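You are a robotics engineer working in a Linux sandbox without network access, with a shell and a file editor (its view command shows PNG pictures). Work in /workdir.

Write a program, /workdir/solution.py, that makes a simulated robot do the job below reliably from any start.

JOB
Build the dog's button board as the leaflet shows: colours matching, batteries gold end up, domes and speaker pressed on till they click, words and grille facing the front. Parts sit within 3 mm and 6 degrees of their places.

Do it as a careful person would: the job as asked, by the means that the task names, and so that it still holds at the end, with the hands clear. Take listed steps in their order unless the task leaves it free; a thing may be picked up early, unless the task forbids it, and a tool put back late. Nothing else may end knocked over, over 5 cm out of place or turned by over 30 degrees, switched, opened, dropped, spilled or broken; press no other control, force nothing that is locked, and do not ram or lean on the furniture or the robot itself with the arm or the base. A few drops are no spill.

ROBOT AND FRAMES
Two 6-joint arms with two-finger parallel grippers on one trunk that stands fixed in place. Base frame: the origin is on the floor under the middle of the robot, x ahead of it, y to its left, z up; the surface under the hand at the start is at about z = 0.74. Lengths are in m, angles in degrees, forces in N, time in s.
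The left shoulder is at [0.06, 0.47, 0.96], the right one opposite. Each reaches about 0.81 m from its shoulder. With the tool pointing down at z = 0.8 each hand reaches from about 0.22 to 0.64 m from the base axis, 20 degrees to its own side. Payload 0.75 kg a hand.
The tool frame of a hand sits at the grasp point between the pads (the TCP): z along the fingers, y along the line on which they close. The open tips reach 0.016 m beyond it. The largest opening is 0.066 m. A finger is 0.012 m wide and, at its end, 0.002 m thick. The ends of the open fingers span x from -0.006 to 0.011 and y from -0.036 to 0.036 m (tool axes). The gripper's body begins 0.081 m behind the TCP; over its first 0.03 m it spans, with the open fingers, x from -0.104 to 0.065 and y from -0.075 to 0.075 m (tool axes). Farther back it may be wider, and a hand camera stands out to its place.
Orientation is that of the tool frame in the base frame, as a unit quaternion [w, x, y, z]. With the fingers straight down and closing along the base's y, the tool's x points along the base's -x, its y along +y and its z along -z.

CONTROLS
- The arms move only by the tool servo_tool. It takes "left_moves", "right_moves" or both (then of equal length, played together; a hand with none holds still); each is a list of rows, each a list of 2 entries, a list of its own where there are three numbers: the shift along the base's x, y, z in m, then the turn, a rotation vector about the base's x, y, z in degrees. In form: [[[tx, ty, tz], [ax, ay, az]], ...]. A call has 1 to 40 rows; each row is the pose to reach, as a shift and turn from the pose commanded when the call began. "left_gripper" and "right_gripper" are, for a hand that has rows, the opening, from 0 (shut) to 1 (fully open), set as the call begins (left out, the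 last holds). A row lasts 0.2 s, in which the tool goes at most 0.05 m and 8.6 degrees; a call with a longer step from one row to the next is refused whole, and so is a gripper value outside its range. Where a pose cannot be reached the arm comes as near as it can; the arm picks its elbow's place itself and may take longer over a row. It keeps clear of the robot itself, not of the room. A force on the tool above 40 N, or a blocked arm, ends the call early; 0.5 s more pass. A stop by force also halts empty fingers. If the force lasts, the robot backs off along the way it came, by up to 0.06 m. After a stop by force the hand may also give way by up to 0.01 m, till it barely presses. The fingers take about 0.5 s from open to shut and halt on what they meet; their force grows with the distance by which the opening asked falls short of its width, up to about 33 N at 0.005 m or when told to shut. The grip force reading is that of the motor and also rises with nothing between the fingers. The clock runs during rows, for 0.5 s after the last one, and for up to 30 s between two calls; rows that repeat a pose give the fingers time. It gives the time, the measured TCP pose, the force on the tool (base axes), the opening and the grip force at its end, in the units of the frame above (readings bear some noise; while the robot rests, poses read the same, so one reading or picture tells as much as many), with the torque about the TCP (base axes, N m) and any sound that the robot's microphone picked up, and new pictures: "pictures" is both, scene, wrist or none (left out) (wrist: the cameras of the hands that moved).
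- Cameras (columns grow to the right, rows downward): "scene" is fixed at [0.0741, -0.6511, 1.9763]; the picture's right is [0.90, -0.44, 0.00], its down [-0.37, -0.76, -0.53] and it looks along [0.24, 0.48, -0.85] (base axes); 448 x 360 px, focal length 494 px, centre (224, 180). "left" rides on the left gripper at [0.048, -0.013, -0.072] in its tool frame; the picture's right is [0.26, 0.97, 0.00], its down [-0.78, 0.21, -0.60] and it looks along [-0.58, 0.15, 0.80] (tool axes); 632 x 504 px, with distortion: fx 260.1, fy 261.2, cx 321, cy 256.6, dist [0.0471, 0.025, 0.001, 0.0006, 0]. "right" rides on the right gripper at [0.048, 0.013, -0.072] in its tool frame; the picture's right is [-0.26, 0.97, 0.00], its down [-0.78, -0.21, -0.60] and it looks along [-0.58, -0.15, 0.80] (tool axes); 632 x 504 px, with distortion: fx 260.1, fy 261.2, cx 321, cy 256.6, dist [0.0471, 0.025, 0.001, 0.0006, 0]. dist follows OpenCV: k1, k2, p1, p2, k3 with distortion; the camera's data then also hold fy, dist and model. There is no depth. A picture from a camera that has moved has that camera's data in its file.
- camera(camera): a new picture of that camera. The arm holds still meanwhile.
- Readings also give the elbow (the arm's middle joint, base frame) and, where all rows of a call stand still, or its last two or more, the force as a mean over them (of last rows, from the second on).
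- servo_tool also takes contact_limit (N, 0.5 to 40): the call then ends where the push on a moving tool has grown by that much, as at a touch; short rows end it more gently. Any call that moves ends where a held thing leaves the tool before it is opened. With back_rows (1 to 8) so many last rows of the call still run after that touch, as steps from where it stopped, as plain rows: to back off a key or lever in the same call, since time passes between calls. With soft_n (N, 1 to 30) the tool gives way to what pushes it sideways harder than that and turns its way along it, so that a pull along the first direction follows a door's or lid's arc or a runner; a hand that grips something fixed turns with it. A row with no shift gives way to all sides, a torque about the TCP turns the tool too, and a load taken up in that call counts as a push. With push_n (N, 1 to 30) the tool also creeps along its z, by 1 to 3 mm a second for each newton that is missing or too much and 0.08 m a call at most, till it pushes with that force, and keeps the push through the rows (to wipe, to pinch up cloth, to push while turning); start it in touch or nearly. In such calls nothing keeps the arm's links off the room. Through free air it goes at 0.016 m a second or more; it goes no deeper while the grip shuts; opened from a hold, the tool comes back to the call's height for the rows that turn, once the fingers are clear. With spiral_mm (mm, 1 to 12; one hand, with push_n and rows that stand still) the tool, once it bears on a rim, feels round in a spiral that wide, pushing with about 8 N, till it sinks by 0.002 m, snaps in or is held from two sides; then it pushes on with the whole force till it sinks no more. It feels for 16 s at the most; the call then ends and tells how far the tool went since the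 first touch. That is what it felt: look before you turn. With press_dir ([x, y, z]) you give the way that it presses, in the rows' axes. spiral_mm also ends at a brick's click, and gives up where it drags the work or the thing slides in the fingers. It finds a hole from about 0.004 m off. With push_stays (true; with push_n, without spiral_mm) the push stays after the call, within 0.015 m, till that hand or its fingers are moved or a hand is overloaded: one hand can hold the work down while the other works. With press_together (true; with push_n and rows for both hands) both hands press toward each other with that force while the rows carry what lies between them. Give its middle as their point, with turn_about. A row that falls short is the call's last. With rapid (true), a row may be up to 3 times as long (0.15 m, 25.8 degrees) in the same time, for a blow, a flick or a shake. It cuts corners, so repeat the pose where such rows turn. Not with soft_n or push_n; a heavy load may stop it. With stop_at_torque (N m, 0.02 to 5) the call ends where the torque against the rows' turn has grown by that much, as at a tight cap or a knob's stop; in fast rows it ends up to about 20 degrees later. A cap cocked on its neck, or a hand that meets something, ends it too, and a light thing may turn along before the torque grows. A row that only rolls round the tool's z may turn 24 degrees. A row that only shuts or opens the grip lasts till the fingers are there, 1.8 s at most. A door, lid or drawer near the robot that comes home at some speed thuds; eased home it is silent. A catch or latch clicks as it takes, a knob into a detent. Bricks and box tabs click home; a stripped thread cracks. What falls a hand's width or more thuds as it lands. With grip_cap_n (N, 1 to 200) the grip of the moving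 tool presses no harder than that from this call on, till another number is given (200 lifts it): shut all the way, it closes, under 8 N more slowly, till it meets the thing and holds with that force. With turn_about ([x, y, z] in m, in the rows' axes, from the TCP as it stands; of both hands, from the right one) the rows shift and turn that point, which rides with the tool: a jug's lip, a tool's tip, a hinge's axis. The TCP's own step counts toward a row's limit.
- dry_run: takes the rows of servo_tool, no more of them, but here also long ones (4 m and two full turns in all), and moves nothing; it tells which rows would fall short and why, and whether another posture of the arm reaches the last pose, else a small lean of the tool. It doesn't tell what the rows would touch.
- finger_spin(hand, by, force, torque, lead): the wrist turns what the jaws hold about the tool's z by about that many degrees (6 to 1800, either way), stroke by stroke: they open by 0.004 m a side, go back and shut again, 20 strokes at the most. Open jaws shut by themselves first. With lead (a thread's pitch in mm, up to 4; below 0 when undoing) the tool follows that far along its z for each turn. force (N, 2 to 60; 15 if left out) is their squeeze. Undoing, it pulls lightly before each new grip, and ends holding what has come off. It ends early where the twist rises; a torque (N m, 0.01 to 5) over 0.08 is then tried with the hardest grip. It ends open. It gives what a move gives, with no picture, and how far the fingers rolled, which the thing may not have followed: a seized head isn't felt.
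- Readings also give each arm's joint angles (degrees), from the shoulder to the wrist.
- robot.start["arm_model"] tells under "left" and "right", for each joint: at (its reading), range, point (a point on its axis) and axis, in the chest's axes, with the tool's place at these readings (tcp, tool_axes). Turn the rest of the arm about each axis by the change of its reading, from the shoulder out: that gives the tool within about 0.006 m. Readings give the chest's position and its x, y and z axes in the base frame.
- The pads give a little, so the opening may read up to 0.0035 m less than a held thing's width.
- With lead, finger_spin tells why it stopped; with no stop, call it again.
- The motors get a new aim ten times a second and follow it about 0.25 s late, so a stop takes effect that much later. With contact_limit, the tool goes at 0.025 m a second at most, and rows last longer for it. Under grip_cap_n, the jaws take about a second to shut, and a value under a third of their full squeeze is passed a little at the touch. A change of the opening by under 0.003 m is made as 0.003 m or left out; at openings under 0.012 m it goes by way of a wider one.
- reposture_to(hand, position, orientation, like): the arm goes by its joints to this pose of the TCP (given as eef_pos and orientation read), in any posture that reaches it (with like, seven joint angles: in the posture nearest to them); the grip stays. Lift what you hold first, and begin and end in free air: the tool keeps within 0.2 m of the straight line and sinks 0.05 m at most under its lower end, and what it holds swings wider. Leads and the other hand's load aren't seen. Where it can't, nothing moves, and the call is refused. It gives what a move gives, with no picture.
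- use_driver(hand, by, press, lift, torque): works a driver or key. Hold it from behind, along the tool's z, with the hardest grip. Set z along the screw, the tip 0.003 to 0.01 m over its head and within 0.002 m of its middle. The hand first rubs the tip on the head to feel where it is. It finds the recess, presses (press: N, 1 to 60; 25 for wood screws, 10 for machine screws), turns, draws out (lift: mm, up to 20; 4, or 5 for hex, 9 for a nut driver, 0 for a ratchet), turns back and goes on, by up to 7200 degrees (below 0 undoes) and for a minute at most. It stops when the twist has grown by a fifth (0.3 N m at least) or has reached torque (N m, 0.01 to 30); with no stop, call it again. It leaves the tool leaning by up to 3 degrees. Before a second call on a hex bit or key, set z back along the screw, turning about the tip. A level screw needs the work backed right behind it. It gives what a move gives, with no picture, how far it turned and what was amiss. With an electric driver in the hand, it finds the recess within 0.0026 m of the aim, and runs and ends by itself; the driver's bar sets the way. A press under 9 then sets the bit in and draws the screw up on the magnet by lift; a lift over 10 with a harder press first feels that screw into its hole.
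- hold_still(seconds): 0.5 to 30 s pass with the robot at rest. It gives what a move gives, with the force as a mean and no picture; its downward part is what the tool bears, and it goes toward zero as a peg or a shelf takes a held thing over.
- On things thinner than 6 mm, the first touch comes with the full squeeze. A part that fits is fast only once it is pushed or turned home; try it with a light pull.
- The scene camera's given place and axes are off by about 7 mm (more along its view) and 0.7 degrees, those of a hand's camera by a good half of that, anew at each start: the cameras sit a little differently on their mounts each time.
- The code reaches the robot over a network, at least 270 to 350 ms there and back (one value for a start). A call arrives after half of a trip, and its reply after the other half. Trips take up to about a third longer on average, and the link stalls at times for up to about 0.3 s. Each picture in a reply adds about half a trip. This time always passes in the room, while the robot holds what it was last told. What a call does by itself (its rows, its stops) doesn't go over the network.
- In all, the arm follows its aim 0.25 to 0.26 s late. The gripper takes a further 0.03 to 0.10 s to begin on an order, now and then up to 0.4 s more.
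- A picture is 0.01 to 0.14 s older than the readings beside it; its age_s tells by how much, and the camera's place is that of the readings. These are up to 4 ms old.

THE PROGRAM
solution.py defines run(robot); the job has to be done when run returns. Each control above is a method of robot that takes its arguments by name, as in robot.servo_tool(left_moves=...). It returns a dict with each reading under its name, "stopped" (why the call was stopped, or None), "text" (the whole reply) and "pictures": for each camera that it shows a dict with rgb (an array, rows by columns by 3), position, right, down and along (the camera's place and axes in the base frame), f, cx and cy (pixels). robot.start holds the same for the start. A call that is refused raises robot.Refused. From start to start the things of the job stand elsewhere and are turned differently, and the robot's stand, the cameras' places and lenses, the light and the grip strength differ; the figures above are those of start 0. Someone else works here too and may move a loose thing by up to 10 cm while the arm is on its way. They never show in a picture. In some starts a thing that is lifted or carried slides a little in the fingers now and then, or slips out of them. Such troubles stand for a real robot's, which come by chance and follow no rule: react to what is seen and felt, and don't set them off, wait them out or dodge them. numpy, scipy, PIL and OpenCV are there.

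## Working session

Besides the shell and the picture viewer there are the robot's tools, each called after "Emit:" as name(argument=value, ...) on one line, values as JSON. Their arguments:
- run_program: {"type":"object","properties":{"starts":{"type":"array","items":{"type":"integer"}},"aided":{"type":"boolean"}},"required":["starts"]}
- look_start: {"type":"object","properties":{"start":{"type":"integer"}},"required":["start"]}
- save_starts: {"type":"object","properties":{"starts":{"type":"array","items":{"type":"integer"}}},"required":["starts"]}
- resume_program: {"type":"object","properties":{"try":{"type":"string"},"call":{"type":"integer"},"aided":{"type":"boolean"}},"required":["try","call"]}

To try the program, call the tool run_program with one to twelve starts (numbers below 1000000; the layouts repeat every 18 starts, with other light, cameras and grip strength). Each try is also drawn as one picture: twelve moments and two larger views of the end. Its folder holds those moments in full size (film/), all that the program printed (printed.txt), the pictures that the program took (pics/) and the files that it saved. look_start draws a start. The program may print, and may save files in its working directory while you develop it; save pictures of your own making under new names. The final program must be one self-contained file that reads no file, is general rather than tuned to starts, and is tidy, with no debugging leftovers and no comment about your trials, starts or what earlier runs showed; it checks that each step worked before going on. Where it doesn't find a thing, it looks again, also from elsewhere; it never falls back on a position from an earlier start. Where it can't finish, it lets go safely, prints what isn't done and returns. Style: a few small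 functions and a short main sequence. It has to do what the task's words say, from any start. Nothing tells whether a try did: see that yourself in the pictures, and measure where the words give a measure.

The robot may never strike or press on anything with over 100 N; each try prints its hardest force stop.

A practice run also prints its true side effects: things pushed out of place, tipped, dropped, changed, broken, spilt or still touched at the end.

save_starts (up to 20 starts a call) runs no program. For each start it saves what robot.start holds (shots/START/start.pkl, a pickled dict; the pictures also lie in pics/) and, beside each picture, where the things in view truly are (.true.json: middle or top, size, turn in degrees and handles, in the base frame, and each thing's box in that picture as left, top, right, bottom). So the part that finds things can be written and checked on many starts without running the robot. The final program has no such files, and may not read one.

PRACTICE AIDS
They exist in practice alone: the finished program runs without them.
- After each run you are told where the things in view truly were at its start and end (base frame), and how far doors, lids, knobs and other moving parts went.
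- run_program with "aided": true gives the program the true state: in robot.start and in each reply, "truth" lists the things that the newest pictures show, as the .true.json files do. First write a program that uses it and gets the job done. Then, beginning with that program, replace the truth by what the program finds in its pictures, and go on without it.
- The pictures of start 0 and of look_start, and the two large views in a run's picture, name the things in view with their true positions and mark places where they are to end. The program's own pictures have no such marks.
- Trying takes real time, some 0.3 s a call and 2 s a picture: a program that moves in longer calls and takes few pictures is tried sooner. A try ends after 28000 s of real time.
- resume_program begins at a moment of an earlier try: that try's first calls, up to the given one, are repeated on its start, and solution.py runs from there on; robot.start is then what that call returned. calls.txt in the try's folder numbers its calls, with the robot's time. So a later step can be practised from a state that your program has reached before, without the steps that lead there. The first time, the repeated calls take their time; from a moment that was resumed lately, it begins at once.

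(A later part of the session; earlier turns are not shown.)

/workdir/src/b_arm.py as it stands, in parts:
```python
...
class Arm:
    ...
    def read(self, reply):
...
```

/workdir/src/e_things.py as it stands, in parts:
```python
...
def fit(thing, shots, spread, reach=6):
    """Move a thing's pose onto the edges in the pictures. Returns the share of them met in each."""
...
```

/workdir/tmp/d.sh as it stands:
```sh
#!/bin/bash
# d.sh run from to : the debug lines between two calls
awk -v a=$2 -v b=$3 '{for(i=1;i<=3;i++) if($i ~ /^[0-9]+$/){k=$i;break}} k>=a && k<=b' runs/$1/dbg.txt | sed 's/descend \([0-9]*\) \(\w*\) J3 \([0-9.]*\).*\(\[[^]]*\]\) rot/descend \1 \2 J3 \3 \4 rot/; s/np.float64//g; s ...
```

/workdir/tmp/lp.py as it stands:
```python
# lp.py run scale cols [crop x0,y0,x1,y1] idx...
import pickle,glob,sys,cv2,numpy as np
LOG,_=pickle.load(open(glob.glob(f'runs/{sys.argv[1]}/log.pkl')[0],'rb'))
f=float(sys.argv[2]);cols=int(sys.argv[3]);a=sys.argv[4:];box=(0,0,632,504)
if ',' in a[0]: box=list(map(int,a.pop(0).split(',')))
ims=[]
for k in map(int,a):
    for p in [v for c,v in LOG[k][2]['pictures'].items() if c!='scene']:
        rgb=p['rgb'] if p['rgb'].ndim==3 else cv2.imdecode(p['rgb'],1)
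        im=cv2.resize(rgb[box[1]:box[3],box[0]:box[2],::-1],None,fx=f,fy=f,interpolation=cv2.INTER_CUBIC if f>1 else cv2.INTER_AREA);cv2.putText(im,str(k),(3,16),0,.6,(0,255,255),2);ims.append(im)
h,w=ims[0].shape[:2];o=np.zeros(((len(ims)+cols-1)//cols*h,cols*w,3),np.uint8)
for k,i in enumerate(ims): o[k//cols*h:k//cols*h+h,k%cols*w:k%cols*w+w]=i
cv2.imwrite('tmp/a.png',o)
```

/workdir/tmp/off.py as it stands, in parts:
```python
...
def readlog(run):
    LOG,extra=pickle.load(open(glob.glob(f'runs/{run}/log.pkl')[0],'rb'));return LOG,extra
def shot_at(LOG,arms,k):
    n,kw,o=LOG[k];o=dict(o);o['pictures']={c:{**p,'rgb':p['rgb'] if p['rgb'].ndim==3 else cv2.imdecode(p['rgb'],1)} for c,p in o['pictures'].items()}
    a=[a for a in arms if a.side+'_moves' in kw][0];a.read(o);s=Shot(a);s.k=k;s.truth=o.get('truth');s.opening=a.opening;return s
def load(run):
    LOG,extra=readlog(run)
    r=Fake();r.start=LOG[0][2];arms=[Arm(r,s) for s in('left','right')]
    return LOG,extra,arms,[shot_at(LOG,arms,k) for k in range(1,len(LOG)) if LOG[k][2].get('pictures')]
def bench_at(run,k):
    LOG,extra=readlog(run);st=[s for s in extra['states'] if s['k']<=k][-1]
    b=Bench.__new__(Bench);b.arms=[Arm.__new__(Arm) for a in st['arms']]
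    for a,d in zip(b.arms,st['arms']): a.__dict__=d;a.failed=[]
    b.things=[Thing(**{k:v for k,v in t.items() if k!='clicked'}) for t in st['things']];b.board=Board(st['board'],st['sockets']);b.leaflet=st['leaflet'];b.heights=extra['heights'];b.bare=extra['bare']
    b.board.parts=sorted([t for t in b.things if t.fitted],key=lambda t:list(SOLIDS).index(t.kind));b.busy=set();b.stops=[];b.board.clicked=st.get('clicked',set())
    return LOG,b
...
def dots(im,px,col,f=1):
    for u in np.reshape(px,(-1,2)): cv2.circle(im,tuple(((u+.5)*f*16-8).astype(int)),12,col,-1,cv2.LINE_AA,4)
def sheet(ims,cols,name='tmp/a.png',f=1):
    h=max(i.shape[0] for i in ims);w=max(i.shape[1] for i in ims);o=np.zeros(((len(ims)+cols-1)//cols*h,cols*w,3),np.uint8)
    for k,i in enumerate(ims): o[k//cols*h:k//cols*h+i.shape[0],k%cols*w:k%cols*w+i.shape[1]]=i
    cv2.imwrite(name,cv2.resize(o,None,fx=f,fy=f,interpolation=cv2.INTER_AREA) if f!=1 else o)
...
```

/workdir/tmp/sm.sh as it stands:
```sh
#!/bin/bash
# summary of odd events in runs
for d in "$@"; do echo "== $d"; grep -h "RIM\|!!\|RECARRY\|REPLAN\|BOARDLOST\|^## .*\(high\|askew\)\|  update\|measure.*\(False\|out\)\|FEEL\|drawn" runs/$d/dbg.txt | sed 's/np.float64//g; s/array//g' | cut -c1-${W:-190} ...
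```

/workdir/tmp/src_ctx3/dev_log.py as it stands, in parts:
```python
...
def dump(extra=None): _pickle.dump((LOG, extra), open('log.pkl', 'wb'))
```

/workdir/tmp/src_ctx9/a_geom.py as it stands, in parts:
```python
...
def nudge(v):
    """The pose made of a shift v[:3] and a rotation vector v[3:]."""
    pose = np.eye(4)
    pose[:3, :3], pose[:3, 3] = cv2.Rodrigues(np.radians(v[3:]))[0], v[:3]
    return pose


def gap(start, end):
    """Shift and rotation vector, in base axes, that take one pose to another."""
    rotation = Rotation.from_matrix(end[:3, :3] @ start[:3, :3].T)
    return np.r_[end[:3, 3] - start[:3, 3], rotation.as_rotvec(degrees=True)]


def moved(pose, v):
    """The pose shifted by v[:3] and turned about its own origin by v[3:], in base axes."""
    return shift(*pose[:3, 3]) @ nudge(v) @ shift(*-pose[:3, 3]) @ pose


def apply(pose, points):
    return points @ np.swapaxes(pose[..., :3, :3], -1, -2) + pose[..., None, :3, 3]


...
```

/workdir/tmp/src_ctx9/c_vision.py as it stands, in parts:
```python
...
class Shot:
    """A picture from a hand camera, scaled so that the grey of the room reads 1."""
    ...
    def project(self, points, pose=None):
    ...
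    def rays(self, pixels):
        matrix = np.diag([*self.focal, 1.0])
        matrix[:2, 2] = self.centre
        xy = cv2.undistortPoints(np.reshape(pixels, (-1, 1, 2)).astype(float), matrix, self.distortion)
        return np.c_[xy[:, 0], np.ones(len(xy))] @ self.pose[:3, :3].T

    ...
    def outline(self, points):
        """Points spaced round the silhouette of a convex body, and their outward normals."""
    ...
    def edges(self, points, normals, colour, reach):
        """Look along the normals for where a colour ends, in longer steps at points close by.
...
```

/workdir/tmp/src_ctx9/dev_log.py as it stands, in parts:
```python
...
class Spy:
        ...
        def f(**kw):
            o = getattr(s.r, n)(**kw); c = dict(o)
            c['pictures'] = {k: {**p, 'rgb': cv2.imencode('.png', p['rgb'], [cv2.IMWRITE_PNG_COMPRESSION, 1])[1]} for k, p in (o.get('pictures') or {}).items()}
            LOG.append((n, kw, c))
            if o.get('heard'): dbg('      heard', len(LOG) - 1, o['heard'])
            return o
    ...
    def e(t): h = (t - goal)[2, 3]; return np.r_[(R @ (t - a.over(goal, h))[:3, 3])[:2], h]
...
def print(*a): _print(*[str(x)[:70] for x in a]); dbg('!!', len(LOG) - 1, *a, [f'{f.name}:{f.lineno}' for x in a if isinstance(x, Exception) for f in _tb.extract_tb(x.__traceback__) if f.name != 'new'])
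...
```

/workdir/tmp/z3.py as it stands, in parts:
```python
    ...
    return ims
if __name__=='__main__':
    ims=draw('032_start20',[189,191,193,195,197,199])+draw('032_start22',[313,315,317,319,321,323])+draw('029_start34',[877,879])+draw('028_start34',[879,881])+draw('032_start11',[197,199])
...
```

Emit:
run_program(starts=[25,34,40,47,58,63], aided=true)

```text
start 25: the program ran to its end; ended at 1502 s after 921 calls; force stops 0; side effects: none; picture: runs/033_start25/film.png
truly, at the start (base frame, m): button board middle [0.52, 0.14, 0.749], turned -90.0 degrees; red button base middle [0.565, 0.33, 0.75], turned -47.0 degrees; short battery middle [0.347, 0.183, 0.757], turned -24.0 degrees; yellow button base middle [0.546, 0.431, 0.75], turned -88.0 degrees; short battery middle [0.391, 0.084, 0.753], turned -166.0 degrees; blue button base middle [0.703, 0.424, 0.75], turned -151.0 degrees; short battery middle [0.372, 0.322, 0.753], turned 6.0 degrees; green button base middle [0.357, 0.38, 0.75], turned -111.0 degrees; short battery middle [0.393, 0.153, 0.748], turned 87.0 degrees; orange button base middle [0.385, 0.48, 0.75], turned -173.0 degrees; short battery middle [0.321, 0.09, 0.753], turned 179.0 degrees; purple button base middle [0.456, 0.324, 0.75], turned -33.0 degrees; short battery middle [0.306, 0.014, 0.753], turned 6.0 degrees; red dome middle [0.424, -0.134, 0.751], turned -63.0 degrees; yellow dome middle [0.616, -0.143, 0.751], turned -133.0 degrees; blue dome middle [0.415, -0.053, 0.751], turned -89.0 degrees
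truly, at the end (base frame, m): button board middle [0.519, 0.14, 0.749], turned -90.0 degrees; red button base middle [0.536, 0.219, 0.761], turned -64.0 degrees; yellow button base middle [0.536, 0.141, 0.761], turned -126.0 degrees; blue button base middle [0.537, 0.063, 0.761], turned -163.0 degrees; green button base middle [0.458, 0.219, 0.761], turned -123.0 degrees; orange button base middle [0.458, 0.141, 0.761], turned 147.0 degrees; purple button base middle [0.459, 0.062, 0.761], turned -51.0 degrees; red dome middle [0.536, 0.219, 0.778], turned -89.0 degrees; yellow dome middle [0.536, 0.141, 0.778], turned -89.0 degrees; blue dome middle [0.537, 0.063, 0.778], turned -90.0 degrees; green dome middle [0.458, 0.219, 0.778], turned -91.0 degrees; orange dome middle [0.458, 0.141, 0.778], turned -89.0 degrees; purple dome middle [0.459, 0.062, 0.778], turned -89.0 degrees; little speaker middle [0.597, 0.14, 0.774], turned -90.0 degrees; forked post middle [0.475, 0.557, 0.796], turned -92.0 degrees; forked post middle [0.475, 0.617, 0.796], turned -84.0 degrees
the gold battery is not where it was
fitted [6, 6, 6, 1] calls 922

start 34: the program ran to its end; ended at 1498 s after 929 calls; force stops 0; side effects: none; picture: runs/033_start34/film.png
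truly, at the start (base frame, m): button board middle [0.52, 0.047, 0.749], turned -92.0 degrees; red button base middle [0.598, 0.227, 0.75], turned -90.0 degrees; short battery middle [0.39, 0.259, 0.753], turned -21.0 degrees; yellow button base middle [0.463, 0.306, 0.75], turned 21.0 degrees; short battery middle [0.356, 0.322, 0.753], turned -174.0 degrees; blue button base middle [0.607, 0.336, 0.75], turned -34.0 degrees; short battery middle [0.327, 0.114, 0.753], turned 142.0 degrees; green button base middle [0.513, 0.227, 0.75], turned -90.0 degrees; short battery middle [0.335, -0.105, 0.753], turned -45.0 degrees; orange button base middle [0.403, 0.422, 0.75], turned -68.0 degrees; short battery middle [0.41, 0.201, 0.753], turned -9.0 degrees; purple button base middle [0.758, 0.353, 0.75], turned 80.0 degrees; short battery middle [0.364, -0.291, 0.753], turned 33.0 degrees; red dome middle [0.432, -0.246, 0.751], turned -68.0 degrees; yellow dome middle [0.611, -0.258, 0.751], turned -113.0 degrees; blue dome middle [0.427, -0.134, 0.751], turned -102.0 degrees
truly, at the end (base frame, m): button board middle [0.513, 0.053, 0.749], turned -91.0 degrees; red button base middle [0.531, 0.132, 0.761], turned -102.0 degrees; yellow button base middle [0.531, 0.053, 0.761], turned 0.0 degrees; blue button base middle [0.529, -0.025, 0.761], turned -94.0 degrees; green button base middle [0.454, 0.132, 0.761], turned -103.0 degrees; orange button base middle [0.453, 0.054, 0.761], turned -119.0 degrees; purple button base middle [0.451, -0.024, 0.761], turned 32.0 degrees; red dome middle [0.531, 0.132, 0.778], turned -92.0 degrees; yellow dome middle [0.531, 0.053, 0.778], turned -91.0 degrees; blue dome middle [0.529, -0.025, 0.778], turned -92.0 degrees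; green dome middle [0.454, 0.132, 0.778], turned -92.0 degrees; orange dome middle [0.453, 0.054, 0.778], turned -91.0 degrees; purple dome middle [0.451, -0.024, 0.778], turned -88.0 degrees; little speaker middle [0.591, 0.052, 0.774], turned -91.0 degrees; forked post middle [0.475, 0.457, 0.796], turned -92.0 degrees; forked post middle [0.475, 0.517, 0.796], turned -84.0 degrees
the orange base is not where it was
the purple dome is not where it was
fitted [6, 6, 6, 1] calls 930

start 40: the program ran to its end; ended at 611 s after 337 calls; force stops 0; side effects: none; picture: runs/033_start40/film.png
truly, at the start (base frame, m): button board middle [0.57, 0.09, 0.749], turned -90.0 degrees; red button base middle [0.649, 0.306, 0.75], turned -81.0 degrees; short battery middle [0.359, 0.004, 0.753], turned -69.0 degrees; yellow button base middle [0.457, 0.412, 0.75], turned -82.0 degrees; short battery middle [0.622, 0.391, 0.753], turned 49.0 degrees; blue button base middle [0.54, 0.294, 0.75], turned -134.0 degrees; short battery middle [0.47, 0.251, 0.753], turned -18.0 degrees; green button base middle [0.454, 0.332, 0.75], turned 12.0 degrees; short battery middle [0.359, -0.177, 0.753], turned 64.0 degrees; orange button base middle [0.555, 0.423, 0.75], turned 41.0 degrees; short battery middle [0.361, -0.085, 0.753], turned 78.0 degrees; purple button base middle [0.736, 0.412, 0.75], turned -12.0 degrees; short battery middle [0.384, 0.253, 0.753], turned -90.0 degrees; red dome middle [0.45, -0.22, 0.751], turned -51.0 degrees; yellow dome middle [0.662, -0.219, 0.751], turned -109.0 degrees; blue dome middle [0.484, -0.084, 0.751], turned -91.0 degrees
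truly, at the end (base frame, m): button board middle [0.569, 0.091, 0.749], turned -90.0 degrees; red button base middle [0.587, 0.169, 0.761], turned -93.0 degrees; short battery middle [0.359, 0.004, 0.753], turned -69.0 degrees; yellow button base middle [0.587, 0.092, 0.761], turned -74.0 degrees; short battery middle [0.622, 0.391, 0.753], turned 49.0 degrees; blue button base middle [0.586, 0.014, 0.761], turned -123.0 degrees; short battery middle [0.47, 0.251, 0.753], turned -18.0 degrees; green button base middle [0.51, 0.17, 0.761], turned -8.0 degrees; short battery middle [0.359, -0.177, 0.753], turned 64.0 degrees; short battery middle [0.361, -0.085, 0.753], turned 78.0 degrees; purple button base middle [0.848, 0.369, 0.75], turned 135.0 degrees; short battery middle [0.384, 0.253, 0.753], turned -90.0 degrees; red dome middle [0.45, -0.22, 0.751], turned -51.0 degrees; yellow dome middle [0.662, -0.219, 0.751], turned -109.0 degrees; blue dome middle [0.484, -0.084, 0.751], turned -91.0 degrees; orange dome middle [0.563, -0.097, 0.751], turned -105.0 degrees
the fingers missed the purple base
the fingers missed the purple base
the orange base slipped out
Stopped, as not every base could be fitted. Not fitted: {'base': 1, 'battery': 6, 'dome': 6, 'speaker': 1}
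fitted [5, 0, 0, 0] calls 338

start 47: the program ran to its end; ended at 179 s after 77 calls; force stops 0; side effects: none; picture: runs/033_start47/film.png
truly, at the start (base frame, m): button board middle [0.466, -0.005, 0.749], turned -89.0 degrees; red button base middle [0.52, 0.201, 0.75], turned -97.0 degrees; short battery middle [0.311, 0.231, 0.753], turned 154.0 degrees; yellow button base middle [0.436, 0.225, 0.75], turned -83.0 degrees; short battery middle [0.309, 0.175, 0.753], turned 123.0 degrees; blue button base middle [0.559, 0.291, 0.75], turned 102.0 degrees; short battery middle [0.262, -0.123, 0.753], turned 126.0 degrees; green button base middle [0.648, 0.28, 0.75], turned -107.0 degrees; short battery middle [0.357, 0.152, 0.753], turned -102.0 degrees; orange button base middle [0.47, 0.349, 0.75], turned 88.0 degrees; short battery middle [0.253, -0.264, 0.753], turned -83.0 degrees; purple button base middle [0.364, 0.353, 0.75], turned 84.0 degrees; short battery middle [0.27, 0.035, 0.753], turned 82.0 degrees; red dome middle [0.373, -0.293, 0.751], turned -79.0 degrees; yellow dome middle [0.619, -0.306, 0.751], turned -108.0 degrees; blue dome middle [0.374, -0.209, 0.751], turned 7.0 degrees
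truly, at the end (base frame, m): button board middle [0.466, -0.005, 0.749], turned -89.0 degrees; red button base middle [0.52, 0.201, 0.75], turned -97.0 degrees; short battery middle [0.311, 0.231, 0.753], turned 154.0 degrees; yellow button base middle [0.436, 0.225, 0.75], turned -83.0 degrees; short battery middle [0.309, 0.175, 0.753], turned 123.0 degrees; blue button base middle [0.559, 0.291, 0.75], turned 102.0 degrees; short battery middle [0.262, -0.123, 0.753], turned 126.0 degrees; green button base middle [0.648, 0.28, 0.75], turned -107.0 degrees; short battery middle [0.357, 0.152, 0.753], turned -102.0 degrees; orange button base middle [0.47, 0.349, 0.75], turned 88.0 degrees; short battery middle [0.253, -0.264, 0.753], turned -83.0 degrees; purple button base middle [0.364, 0.353, 0.75], turned 84.0 degrees; short battery middle [0.27, 0.035, 0.753], turned 82.0 degrees; red dome middle [0.373, -0.293, 0.751], turned -79.0 degrees; yellow dome middle [0.619, -0.306, 0.751], turned -108.0 degrees; blue dome middle [0.374, -0.209, 0.751], turned 7.0 degrees
Stopped, as the leaflet was not found. Not fitted: {'base': 6, 'battery': 6, 'dome': 6, 'speaker': 1}
fitted [0, 0, 0, 0] calls 78

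start 58: the program ran to its end; ended at 1644 s after 1010 calls; force stops 0; side effects: none; picture: runs/033_start58/film.png
truly, at the start (base frame, m): button board middle [0.57, 0.09, 0.749], turned -90.0 degrees; red button base middle [0.649, 0.306, 0.75], turned -81.0 degrees; short battery middle [0.359, 0.004, 0.753], turned -69.0 degrees; yellow button base middle [0.457, 0.412, 0.75], turned -82.0 degrees; short battery middle [0.622, 0.391, 0.753], turned 49.0 degrees; blue button base middle [0.54, 0.294, 0.75], turned -134.0 degrees; short battery middle [0.47, 0.251, 0.753], turned -18.0 degrees; green button base middle [0.454, 0.332, 0.75], turned 12.0 degrees; short battery middle [0.359, -0.177, 0.753], turned 64.0 degrees; orange button base middle [0.554, 0.424, 0.75], turned 42.0 degrees; short battery middle [0.361, -0.085, 0.753], turned 78.0 degrees; purple button base middle [0.736, 0.412, 0.75], turned -12.0 degrees; short battery middle [0.384, 0.253, 0.753], turned -90.0 degrees; red dome middle [0.45, -0.22, 0.751], turned -51.0 degrees; yellow dome middle [0.662, -0.219, 0.751], turned -109.0 degrees; blue dome middle [0.484, -0.083, 0.751], turned -91.0 degrees
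truly, at the end (base frame, m): button board middle [0.555, 0.103, 0.749], turned -87.0 degrees; red button base middle [0.569, 0.182, 0.761], turned -86.0 degrees; yellow button base middle [0.572, 0.104, 0.761], turned -148.0 degrees; blue button base middle [0.576, 0.026, 0.761], turned -119.0 degrees; green button base middle [0.491, 0.178, 0.761], turned -5.0 degrees; orange button base middle [0.494, 0.1, 0.761], turned -65.0 degrees; purple button base middle [0.498, 0.021, 0.761], turned -59.0 degrees; red dome middle [0.569, 0.182, 0.778], turned -87.0 degrees; yellow dome middle [0.572, 0.104, 0.778], turned -87.0 degrees; blue dome middle [0.576, 0.026, 0.778], turned -88.0 degrees; green dome middle [0.491, 0.178, 0.778], turned -87.0 degrees; orange dome middle [0.494, 0.1, 0.778], turned -87.0 degrees; purple dome middle [0.498, 0.021, 0.778], turned -87.0 degrees; little speaker middle [0.633, 0.106, 0.774], turned -87.0 degrees; forked post middle [0.525, 0.508, 0.796], turned -92.0 degrees; forked post middle [0.525, 0.568, 0.796], turned -84.0 degrees
the yellow dome is not where it was
fitted [6, 6, 6, 1] calls 1011

start 63: the program ran to its end; ended at 1625 s after 995 calls; force stops 0; side effects: none; picture: runs/033_start63/film.png
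truly, at the start (base frame, m): button board middle [0.57, 0.09, 0.749], turned -90.0 degrees; red button base middle [0.577, 0.274, 0.75], turned -86.0 degrees; short battery middle [0.38, 0.253, 0.753], turned -163.0 degrees; yellow button base middle [0.485, 0.336, 0.75], turned -148.0 degrees; short battery middle [0.371, 0.076, 0.753], turned 18.0 degrees; blue button base middle [0.773, 0.381, 0.75], turned -81.0 degrees; short battery middle [0.352, 0.167, 0.753], turned 76.0 degrees; green button base middle [0.456, 0.447, 0.75], turned 162.0 degrees; short battery middle [0.385, 0.292, 0.753], turned -123.0 degrees; orange button base middle [0.615, 0.356, 0.75], turned -66.0 degrees; purple button base middle [0.383, 0.357, 0.75], turned 50.0 degrees; short battery middle [0.508, 0.264, 0.753], turned -52.0 degrees; red dome middle [0.486, -0.183, 0.751], turned -70.0 degrees; yellow dome middle [0.693, -0.195, 0.751], turned -146.0 degrees; blue dome middle [0.479, -0.102, 0.751], turned -80.0 degrees; green dome middle [0.597, -0.205, 0.751], turned -54.0 degrees
truly, at the end (base frame, m): button board middle [0.551, 0.104, 0.749], turned -87.0 degrees; red button base middle [0.565, 0.183, 0.761], turned -93.0 degrees; yellow button base middle [0.569, 0.106, 0.761], turned -165.0 degrees; blue button base middle [0.572, 0.028, 0.761], turned -113.0 degrees; green button base middle [0.487, 0.179, 0.761], turned 126.0 degrees; orange button base middle [0.491, 0.1, 0.761], turned -100.0 degrees; purple button base middle [0.494, 0.022, 0.761], turned 53.0 degrees; red dome middle [0.565, 0.183, 0.778], turned -87.0 degrees; yellow dome middle [0.569, 0.106, 0.778], turned -87.0 degrees; blue dome middle [0.572, 0.028, 0.778], turned -84.0 degrees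; green dome middle [0.487, 0.179, 0.778], turned -88.0 degrees; orange dome middle [0.491, 0.1, 0.778], turned -87.0 degrees; purple dome middle [0.494, 0.022, 0.778], turned -87.0 degrees; little speaker middle [0.628, 0.108, 0.774], turned -87.0 degrees; forked post middle [0.525, 0.508, 0.796], turned -92.0 degrees; forked post middle [0.525, 0.568, 0.796], turned -84.0 degrees
the orange base is not where it was
fitted [6, 6, 6, 1] calls 996
```

```bash
cd /workdir; W=230 tmp/d.sh 033_start40 0 135; W=200 tmp/sm.sh 033_start40; python3 - <<'E'
import pickle
LOG,_=pickle.load(open('runs/033_start47/log.pkl','rb'))
print([k for k,(n,kw,o) in enumerate(LOG) if k and o.get('pictures')])
E
```

```text
 update 74 34 [6, 6, 6, 1] [] cpu 64
## 74 blue base out left (529,305) az-50 t35 J3 108 -> (580,22) az-39 t35 J3 50 FINAL 3.2 lean 0.0 cpu 68
 fit 77 blue base [76.] [-1.8 0.6 0. 0. 0. 0. ]
 descend 85 True J3 109.0 [-0.8 -0.5 -0.9] rot [-0.1 0. -0.2] Fz 2.8 open 66.0
 fit 88 blue base [83.] [ 0.9 -1.7 0.6 -0.8 -1.5 0. ]
 fit 90 blue base [87.] [-0.5 0.1 0.6 -0.5 -0.3 -0. ]
 fit 90 board [100.] [-2.1 2.2 -0.2 0. 0. 0.2]
 descend 100 True J3 50.0 [-0.4 0.5 -6.4] rot [ 0.3 -0.4 -0.3] Fz 5.0 open 52.0
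 push 101 [9] went [-1.9 -0.7 -2. ] [ 0.2 0.2 -0.2] Fz [8.9, 5.6] F [3.4 0.8 8.9] 
 PUT 102 blue base (0,) [-2.3 -0.2 -1.5] [ 0.6 -0.2 -0.4]
 fit 109 board [100.] [-0.2 -0.4 0.8 0. 0. -0.4]
 fit 109 blue base [89. 58.] [-1.5 2.1 0.7 -0.6 0.5 -0. ]
 measure 109 blue base True [-1.5 2.1 0.7 -0.6 0.5 -0. ] None true [586. 14. 761.] [-123.0] board [569. 91. 749.] [-90.0]
 => fitted True None
## 109 purple base out left (723,422) az-10 t30 J3 54 -> (501,23) az-50 t30 J3 70 FINAL 2.6 lean 0.0 cpu 68
 fit 111 purple base [80.] [-2.5 0.9 0. 0. 0. 0. ]
 descend 121 True J3 55.0 [ 0. -0.1 0.2] rot [ 0.2 0. -0.1] Fz 2.9 open 66.0
!! 122 the fingers missed the purple base ['fit_all:1633', 'advance:1574', 'transfer:1502', 'pick:1367']
 update 133 4 [6, 6, 6, 1] [] cpu 71
## 133 purple base out left (748,416) az-10 t35 J3 48 -> (500,24) az-50 t35 J3 76 FINAL 2.9 lean 0.0 cpu 71
 fit 135 purple base [67.] [-3.4 0.4 0. 0. 0. 0. ]
== 033_start40
  update 74 34 [6, 6, 6, 1] [] cpu 64
!! 122 the fingers missed the purple base ['fit_all:1633', 'advance:1574', 'transfer:1502', 'pick:1367']
  update 133 4 [6, 6, 6, 1] [] cpu 71
!! 146 the fingers missed the purple base ['fit_all:1633', 'advance:1574', 'transfer:1502', 'pick:1367']
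  update 157 4 [6, 6, 6, 1] [] cpu 74
!! 205 the orange base slipped out ['fit_all:1633', 'advance:1574', 'transfer:1512', 'check_hold:1349']
  update 216 4 [6, 6, 6, 1] [] cpu 78
  update 328 4 [6, 6, 6, 1] [] cpu 85
  update 336 4 [6, 6, 6, 1] [] cpu 88
!! 336 Stopped, as not every base could be fitted. Not fitted: {'base': 1, 'battery': 6, 'dome': 6, 'speaker': 1} []
[5, 7, 9, 11, 13, 15, 17, 19, 21, 23, 25, 27, 29, 31, 33, 35, 37, 39, 41, 44, 46, 48, 50, 52, 54, 56, 58, 60, 62, 64, 66, 68, 70, 72, 74, 76]
```

```bash
cd /workdir && cat > tmp/z6.py <<'E'
exec(open('tmp/off.py').read())
for run in sys.argv[1:]:
    LOG,b=bench_at(run,100);print(run)
    for a in b.arms: print(a.side,a.errors)
    T={}
    for n,kw,o in LOG[:75]:
        for t in o.get('truth') or []: T[t['name'],tuple(np.round(t['centre'],2))]=np.array(t['centre'])*1000
    for t in b.things:
        if t.kind in('base','dome'):
            c=[v for k,v in T.items() if t.colour in k[0] and t.kind in k[0]]
            if c: print(t,c[0][:2],(t.middle-c[0])[:2],end='; ')
    print()
E
python3 tmp/z6.py 033_start40 033_start58; W=230 tmp/d.sh 033_start40 135 147; python3 tmp/lp.py 033_start40 0.75 3 77 88 111 124 135 148
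```

```text
033_start40
left [ 0.9  0.3 -0.4  0.1  3.9  2.1 -1.9  2.9  0.8 -0.2 -0.1  0.   1.1  0.9 -2.9 -0.2  0.3  0. ]
right [ 1.2 -0.  -0.1 -1.  -1.   0.7  0.8  0.4  3.1 -0.  -0.1  0.  -0.9 -0.8  0.8  0.1  0.2  0. ]
purple base [736. 412.] [-8.9  8.8]; red base [649. 306.] [-7.5  7.2]; yellow dome [ 662. -219.] [-1.   7.1]; blue dome [484. -84.] [-2.2  5.4]; red dome [ 450. -220.] [-0.8  4.7]; orange base [555. 423.] [-9.1  7.1]; blue base [540. 294.] [-7.3  6.6]; yellow base [457. 412.] [-8.3  5.7]; green base [454. 332.] [-7.9  5.1]; 
033_start58
left [ 0.8  0.3 -0.6  0.2  4.2  2.4  3.2 -0.7 -4.7 -0.2  0.1  0.   1.3 -0.3 -1.5  0.   0.2  0. ]
right [ 1.1 -0.1 -0.  -1.  -1.   0.3  4.7  2.8 -1.2  0.2  0.2 -0.  -1.   0.2  0.9  0.   0.2  0. ]
yellow dome [ 662. -219.] [-0.2  6.9]; green dome [ 573. -188.] [-1.1  6.2]; blue dome [484. -83.] [-2.1  4.5]; blue base [540. 294.] [-7.2  6.5]; red dome [ 450. -220.] [-0.7  4.8]; orange base [554. 424.] [-8.1  6.2]; yellow base [457. 412.] [-8.3  5.7]; red base [649. 306.] [-7.1  7.4]; purple base [736. 412.] [-8.1  9.2]; green base [454. 332.] [-7.8  5. ]; 
 fit 135 purple base [67.] [-3.4 0.4 0. 0. 0. 0. ]
 descend 145 True J3 50.0 [-0.2 0.5 1. ] rot [ 0.4 -0.2 -0.5] Fz 1.4 open 66.0
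!! 146 the fingers missed the purple base ['fit_all:1633', 'advance:1574', 'transfer:1502', 'pick:1367']
```

View /workdir/tmp/a.png

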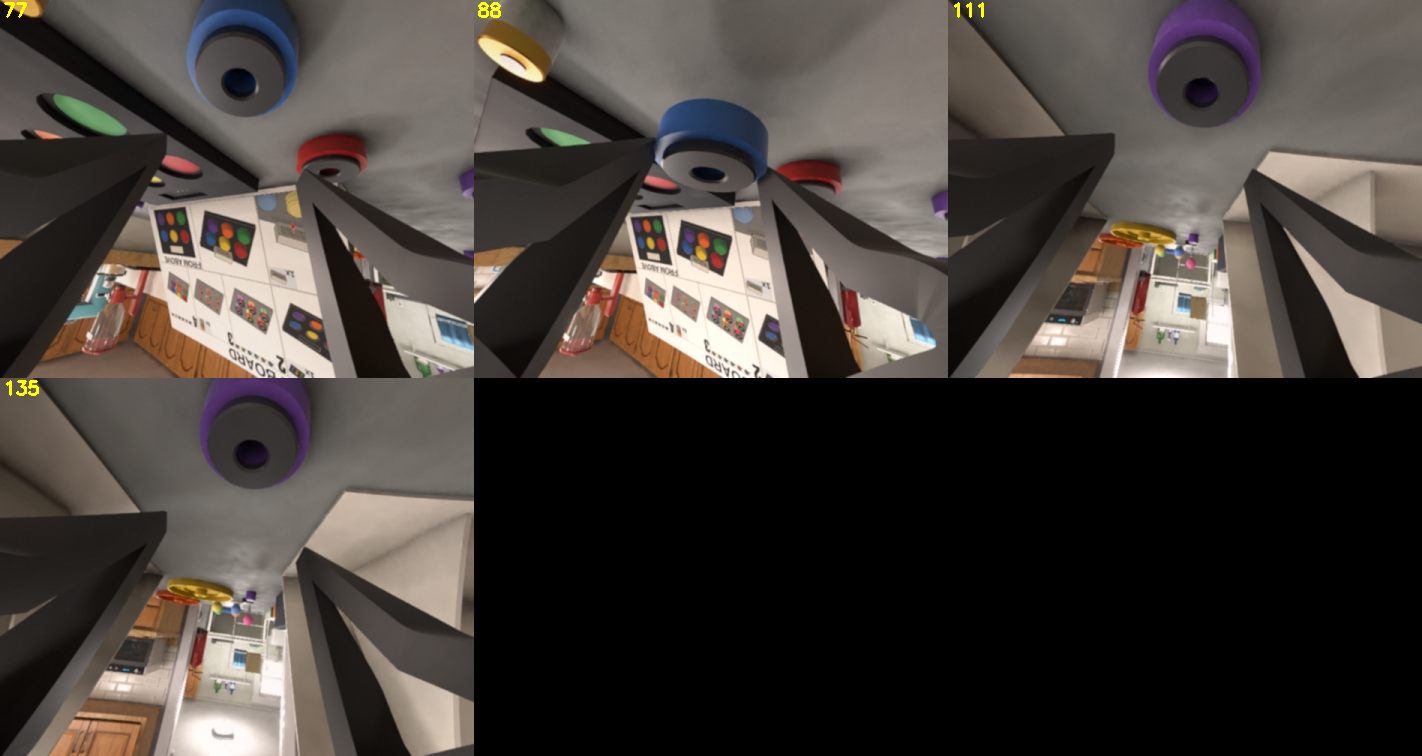

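```bash
cd /workdir && cat > tmp/z7.py <<'E'
exec(open('tmp/off.py').read())
out={}
for d in sorted(glob.glob('runs/02[6-9]_*')+glob.glob('runs/033_*')):
    run=d[5:];s=int(run.split('start')[1])
    if not glob.glob(d+'/log.pkl') or s in out: continue
    LOG,extra=readlog(run)
    if extra['states'][0]['leaflet'] is None: continue
    readlog_=readlog;readlog=lambda r:(LOG,extra)
    k0=extra['states'][0]['k'];_,b=bench_at(run,k0);readlog=readlog_
    shots=[shot_at(LOG,b.arms,k) for k in range(1,k0+1) if LOG[k][2].get('pictures')]
    out[s]={}
    for a in b.arms:
        S=[x for x in shots if x.arm is a and x.opening>65]
        im=np.mean([np.minimum(x.rgb.mean(-1),1.3) for x in S],0)
        x=S[0];out[s][a.side]=dict(im=im[120:330,130:520].astype(np.float16),mount=nudge(np.mean([gap(np.eye(4),y.mount) for y in S],0)),errors=a.errors,focal=x.focal,centre=x.centre,dist=x.distortion,opening=np.mean([y.opening for y in S]),n=len(S))
pickle.dump(out,open('tmp/tips.pkl','wb'));print(len(out),list(out))
E
python3 tmp/z7.py; cat > tmp/z8.py <<'E'
exec(open('tmp/off.py').read())
D=pickle.load(open('tmp/tips.pkl','rb'));ims=[]
for s in (40,58,34):
  for side in('left','right'):
    d=D[s][side];sh=Shot.__new__(Shot);sh.focal,sh.centre,sh.distortion=d['focal'],d['centre'],d['dist'];sh.pose=moved(d['mount'],d['errors'][6:12])
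    im=cv2.cvtColor(np.uint8(np.clip(d['im'].astype(np.float32)*200,0,255)),cv2.COLOR_GRAY2BGR)[20:150,50:340];im=cv2.resize(im,None,fx=2.5,fy=2.5,interpolation=cv2.INTER_CUBIC)
    P=np.array([[x,y*33,16] for x in(-3,8) for y in(1,-1)]);dots(im,sh.project(P)-[180,140],(0,0,255),2.5);ims.append(im)
sheet(ims,2)
E
python3 tmp/z8.py
```

```text
27 [15, 16, 3, 5, 11, 14, 17, 6, 8, 9, 18, 19, 20, 21, 22, 23, 28, 30, 31, 33, 34, 25, 43, 52, 40, 58, 63]
```

View /workdir/tmp/a.png

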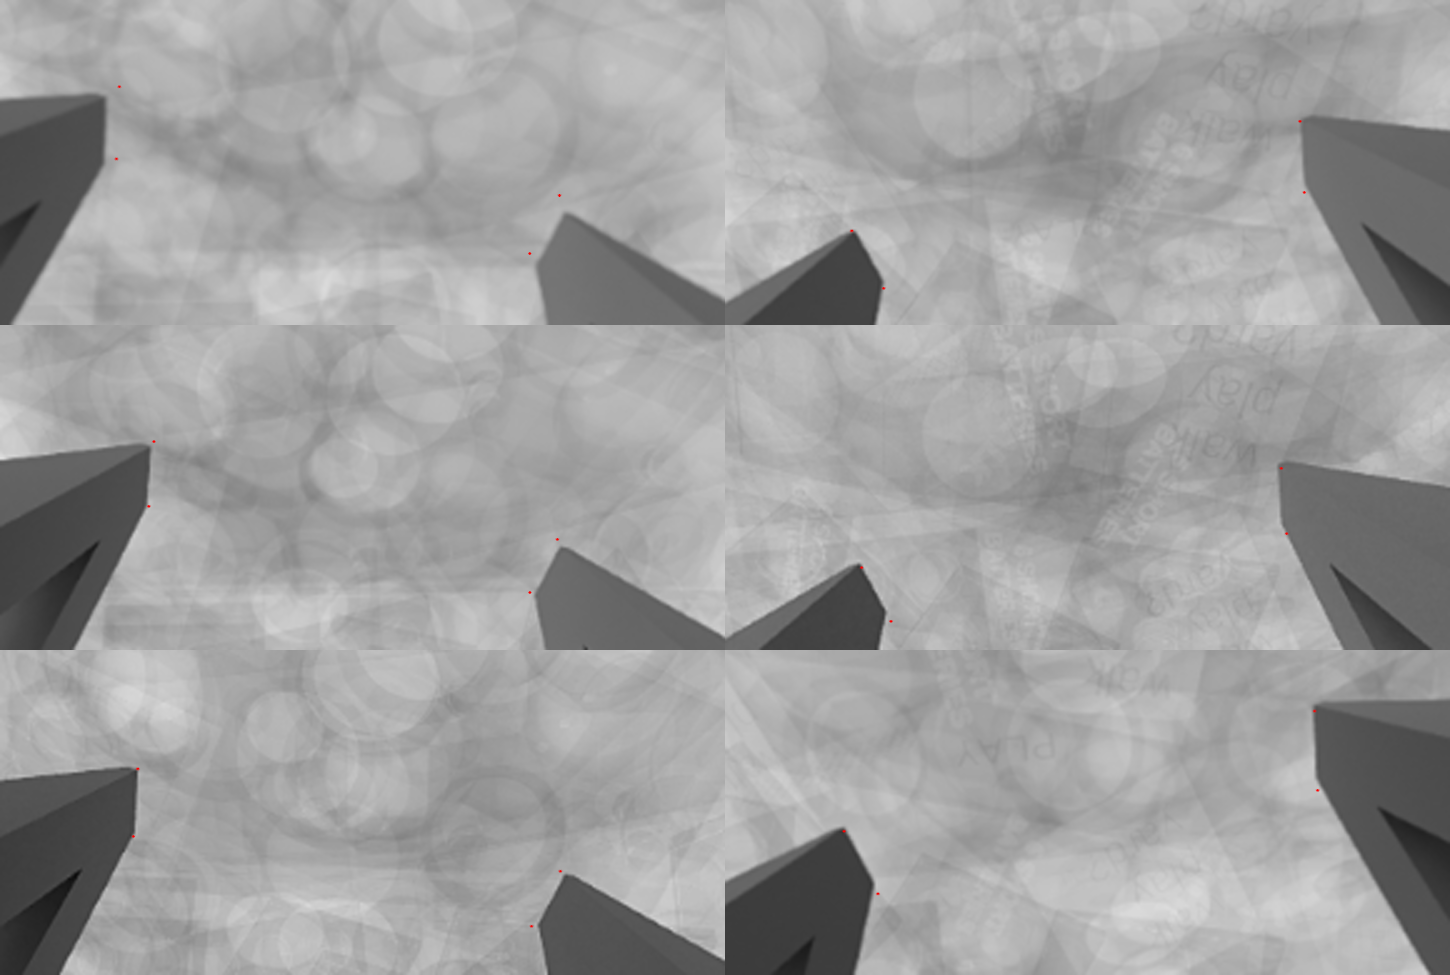

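```bash
cd /workdir && grep -n "lens()\|mounts" src/[a-i]_*.py; cat > tmp/z9.py <<'E'
exec(open('tmp/off.py').read())
D=pickle.load(open('tmp/tips.pkl','rb'))
def mk(d,err=True):
    sh=Shot.__new__(Shot);sh.focal,sh.centre,sh.distortion=d['focal'],d['centre'],d['dist'];sh.pose=moved(d['mount'],d['errors'][6:12]*err)
    im=np.ones((504,632),np.float32);im[120:330,130:520]=d['im'];sh.rgb=np.dstack([im]*3);sh.clear=np.ones((504,632),np.uint8);return sh
class Tips:
    def __init__(s,opening,shape): s.pose=np.eye(4);s.o=opening;s.shape=shape
    def traces(s,shot,pose):
        x0,x1,slope=s.shape
        for y in (-s.o/2,s.o/2):
            face=np.array([[x1,y,16],[x0,y,16],[x0-16*slope,y,0],[x1+5,y,0]])
            p,n=shot.outline(apply(pose,face));own=apply(inv(pose),p)
            keep=(own[:,Z]>3)&(own[:,X]<x1-2)
            yield p[keep],n[keep],'white'
if __name__=='__main__':
  for shape in [(-3,8,.375),(-3,8,.3),(-3,8,.34),(-3,8,.42),(-2.5,8,.34),(-2,8,.34)]:
    R=[]
    for s in D:
        for side,d in D[s].items():
            sh=mk(d);t=Tips(d['opening'],shape);f=fit(t,[sh],(4,4,4,0,0,0),12)
            res=np.concatenate([((sh.project(p)-px)*n).sum(1)[ok] for p,n,px,ok in [sh.edges(*tr,2) for tr in t.traces(sh,t.pose)]])
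            R.append([*t.pose[:3,3],f.sum(),np.sqrt(np.mean(res**2)),side=='left'])
    R=np.array(R);np.set_printoptions(precision=2)
    print(shape,'L',np.median(R[R[:,5]==1,:5],0),'R',np.median(R[R[:,5]==0,:5],0),'sd',R[:,:3].std(0),'min share',R[:,3].min())
E
python3 tmp/z9.py
```

```text
src/b_arm.py:18:        self.mounts = []                # the camera's pose on the hand, as each picture gives it
src/b_arm.py:65:        return moved(nudge(np.mean(self.mounts, 0)), self.errors[6:12])
src/c_vision.py:40:        arm.mounts.append(gap(np.eye(4), self.mount))
(-3, 8, 0.375) L [ 3.21  0.07 -1.59  0.79  0.66] R [3.29 0.1  0.48 0.78 0.65] sd [0.37 0.28 1.25] min share 0.7142857142857143
(-3, 8, 0.3) L [ 2.51  0.03 -1.63  0.88  0.59] R [2.57 0.14 0.48 0.88 0.52] sd [0.36 0.29 1.27] min share 0.8048780487804879
(-3, 8, 0.34) L [ 2.86  0.04 -1.64  0.85  0.6 ] R [2.98 0.12 0.51 0.83 0.57] sd [0.36 0.28 1.25] min share 0.7560975609756098
(-3, 8, 0.42) L [ 3.59  0.06 -1.57  0.72  0.7 ] R [3.74 0.1  0.51 0.74 0.69] sd [0.37 0.27 1.26] min share 0.6585365853658537
(-2.5, 8, 0.34) L [ 2.4   0.04 -1.61  0.85  0.6 ] R [2.47 0.13 0.49 0.85 0.59] sd [0.36 0.28 1.26] min share 0.7560975609756098
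(-2, 8, 0.34) L [ 1.85  0.03 -1.61  0.88  0.59] R [2.   0.12 0.49 0.88 0.57] sd [0.36 0.28 1.25] min share 0.7857142857142857
```

```bash
cd /workdir && cat > tmp/z10.py <<'E'
exec(open('tmp/z9.py').read().replace("__name__=='__main__'","False"))
np.set_printoptions(precision=2)
import matplotlib;matplotlib.use('Agg');import matplotlib.pyplot as plt
fig,ax=plt.subplots(1,2,figsize=(10,6))
for shape in [(-2,8,.2),(-2,8,.12),(-1.5,8,.16),(-2,8,.16)]:
    R=[]
    for s in D:
        for side,d in D[s].items():
            sh=mk(d);t=Tips(d['opening'],shape);f=fit(t,[sh],(4,4,4,0,0,0),12)
            E=[sh.edges(*tr,2) for tr in t.traces(sh,t.pose)]
            res=np.concatenate([((sh.project(p)-px)*n).sum(1)[ok] for p,n,px,ok in E])
            R.append([*t.pose[:3,3],f.sum(),np.sqrt(np.mean(res**2)),side=='left',s])
            if shape==(-2,8,.16):
                for k,((p,n,px,ok),y) in enumerate(zip(E,(-d['opening']/2,d['opening']/2))):
                    r=sh.rays(px[ok]);e=sh.pose[:3,3]-t.pose[:3,3]*[0,1,1];P=e+r*((y-e[1])/r[:,1:2]);ax[k^(side=='left')].plot(P[:,0],P[:,2],'.',ms=2)
    R=np.array(R)
    print(shape,'L',np.median(R[R[:,5]==1,:5],0),'R',np.median(R[R[:,5]==0,:5],0),'sd',R[:,:3].std(0),'min share',R[:,3].min())
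print([(int(r[6]),round(r[2],1)) for r in R if r[5]]);print([(int(r[6]),round(r[2],1)) for r in R if not r[5]])
for a in ax:a.set_aspect(1);a.grid()
plt.savefig('tmp/a.png',dpi=80)
E
python3 tmp/z10.py | sed 's/np.float64//g; s/[()]//g'
```

```text
Traceback (most recent call last):
  File "/workdir/tmp/z10.py", line 3, in <module>
    import matplotlib;matplotlib.use('Agg');import matplotlib.pyplot as plt
    ^^^^^^^^^^^^^^^^^
ModuleNotFoundError: No module named 'matplotlib'
```

```bash
cd /workdir && python3 - <<'E'
s=open('tmp/z10.py').read()
s=s.replace("import matplotlib;matplotlib.use('Agg');import matplotlib.pyplot as plt\nfig,ax=plt.subplots(1,2,figsize=(10,6))","ax=[np.full((500,500,3),255,np.uint8) for _ in range(2)]\nfor a in ax:\n    a[::50]=200;a[:,::50]=200;a[:,250]=0;a[450]=0")
s=s.replace("ax[k^(side=='left')].plot(P[:,0],P[:,2],'.',ms=2)","dot(ax[k^(side=='left')],np.c_[250+25*P[:,0],450-25*P[:,2]],(255,0,0) if side=='left' else (0,0,255))")
s=s[:s.index("for a in ax:a.set")]+"sheet(ax,2)\n"
open('tmp/z10.py','w').write(s)
E
python3 tmp/z10.py | sed 's/np.float64//g; s/[()]//g'
```

```text
-2, 8, 0.2 L [ 0.59 -0.14 -1.8   0.93  0.45] R [0.72 0.19 0.34 0.95 0.4 ] sd [0.33 0.32 1.3 ] min share 0.7804878048780488
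-2, 8, 0.12 L [ 0.1  -0.12 -1.72  0.93  0.46] R [0.26 0.17 0.38 0.93 0.46] sd [0.31 0.31 1.29] min share 0.7804878048780488
-1.5, 8, 0.16 L [-0.18 -0.16 -1.81  0.93  0.45] R [-0.02  0.18  0.32  0.93  0.42] sd [0.32 0.32 1.31] min share 0.7804878048780488
-2, 8, 0.16 L [ 0.32 -0.14 -1.77  0.93  0.45] R [0.46 0.18 0.37 0.93 0.41] sd [0.32 0.32 1.3 ] min share 0.7804878048780488
[15, -0.9, 16, -2.3, 3, -1.8, 5, -1.8, 11, -1.8, 14, -2.2, 17, -1.6, 6, -1.1, 8, -1.6, 9, -2.2, 18, -1.7, 19, -1.9, 20, -1.6, 21, -1.6, 22, -2.7, 23, -1.9, 28, -1.6, 30, -1.8, 31, -1.4, 33, -2.2, 34, -1.5, 25, -1.7, 43, -1.5, 52, -2.8, 40, -5.4, 58, -2.1, 63, -1.8]
[15, 0.3, 16, 0.3, 3, 0.5, 5, 0.5, 11, 0.0, 14, 0.8, 17, 0.6, 6, -0.0, 8, 0.2, 9, 0.4, 18, 0.6, 19, 0.3, 20, 0.3, 21, -0.1, 22, -0.1, 23, 0.4, 28, 0.8, 30, -0.3, 31, 0.8, 33, 0.5, 34, 0.3, 25, 0.4, 43, -0.7, 52, 0.7, 40, 0.2, 58, 0.7, 63, 0.9]
```

View /workdir/tmp/a.png

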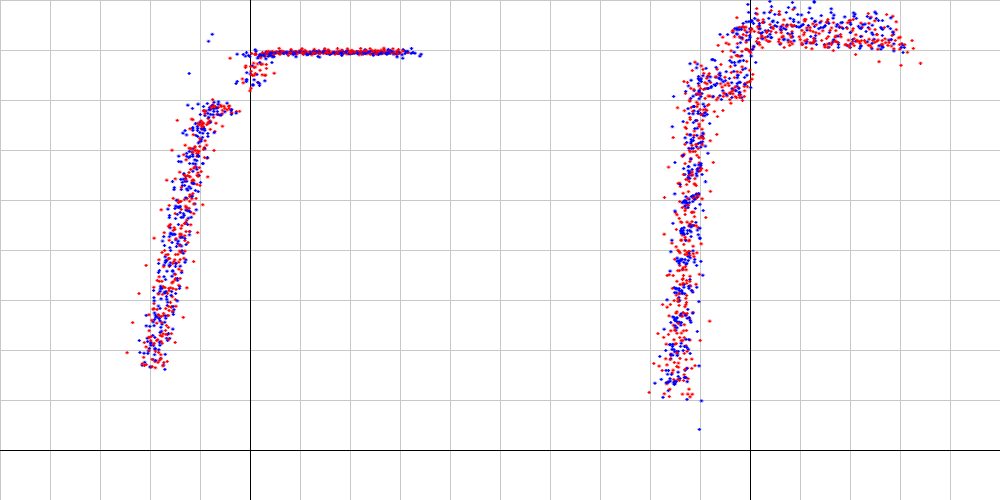

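```bash
cd /workdir && cat > tmp/z11.py <<'E'
exec(open('tmp/z9.py').read().replace("__name__=='__main__'","False"))
np.set_printoptions(precision=2)
for side in('left','right'):
    R=[];Es=[]
    for s in D:
        d=D[s][side];sh=mk(d);t=Tips(d['opening'],(-1.6,8,.16));f=fit(t,[sh],(4,4,4,0,0,0),12)
        sh0=mk(d,False);t0=Tips(d['opening'],(-1.6,8,.16));f0=fit(t0,[sh0],(5,5,5,0,0,0),20)
        R.append([*d['errors'][6:9],*(d['errors'][6:9]-t.pose[:3,3]),*-t0.pose[:3,3],f0.sum()]);Es.append(d['errors'])
    R=np.array(R);print(side,'mean',R.mean(0),'\n sd',R.std(0),'\n from zero - refined',abs(R[:,6:9]-R[:,3:6]).max(0),R[:,9].min());print(np.mean(Es,0),'\n',np.std(Es,0))
    print(np.polyfit(R[:,5],R[:,2],1),np.sort(R[:,5]))
E
python3 tmp/z11.py
```

```text
left mean [ 0.48  0.14 -0.28  0.5   0.2   1.68  0.32  0.25  1.85  0.87] 
 sd [3.8  2.16 3.76 3.75 2.24 3.88 3.68 2.41 3.95 0.09] 
 from zero - refined [1.16 1.09 3.46] 0.675
[ 0.19  0.03  0.01  0.05  0.95 -0.22  0.48  0.14 -0.28 -0.04 -0.04 -0.    0.16  0.21 -1.46 -0.01  0.05  0.  ] 
 [0.75 0.17 0.28 1.8  1.46 2.04 3.8  2.16 3.76 0.22 0.22 0.02 0.65 1.35 0.65 0.12 0.16 0.  ]
[ 0.95 -1.88] [-5.59 -4.35 -3.89 -2.99 -2.81 -2.5  -1.86 -1.53  0.01  0.89  1.1   1.11  1.42  1.67  1.83  2.51  2.72  3.43  4.07  4.16  4.45  4.79  6.21  6.63  6.9   7.73  9.27]
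right mean [ 0.8   0.02 -1.1   0.77 -0.15 -1.44  0.81 -0.27 -0.87  0.88] 
 sd [3.8  2.27 3.59 3.77 2.3  3.48 3.67 2.32 4.12 0.1 ] 
 from zero - refined [1.34 0.87 7.6 ] 0.65
[ 0.07  0.1  -0.07  0.35  0.08 -0.01  0.8   0.02 -1.1   0.06 -0.01  0.   -0.07 -0.14  0.96  0.   -0.03  0.  ] 
 [0.74 0.13 0.28 2.38 1.18 1.83 3.8  2.27 3.59 0.21 0.2  0.02 0.6  1.35 0.67 0.1  0.21 0.  ]
[1.02 0.37] [-8.5  -6.89 -6.84 -6.66 -6.43 -4.05 -2.9  -2.24 -2.21 -1.89 -1.82 -1.81 -1.78 -1.65 -1.39 -1.28 -1.12 -0.94  0.19  0.23  1.44  1.98  2.38  2.72  2.85  4.87  4.87]
```

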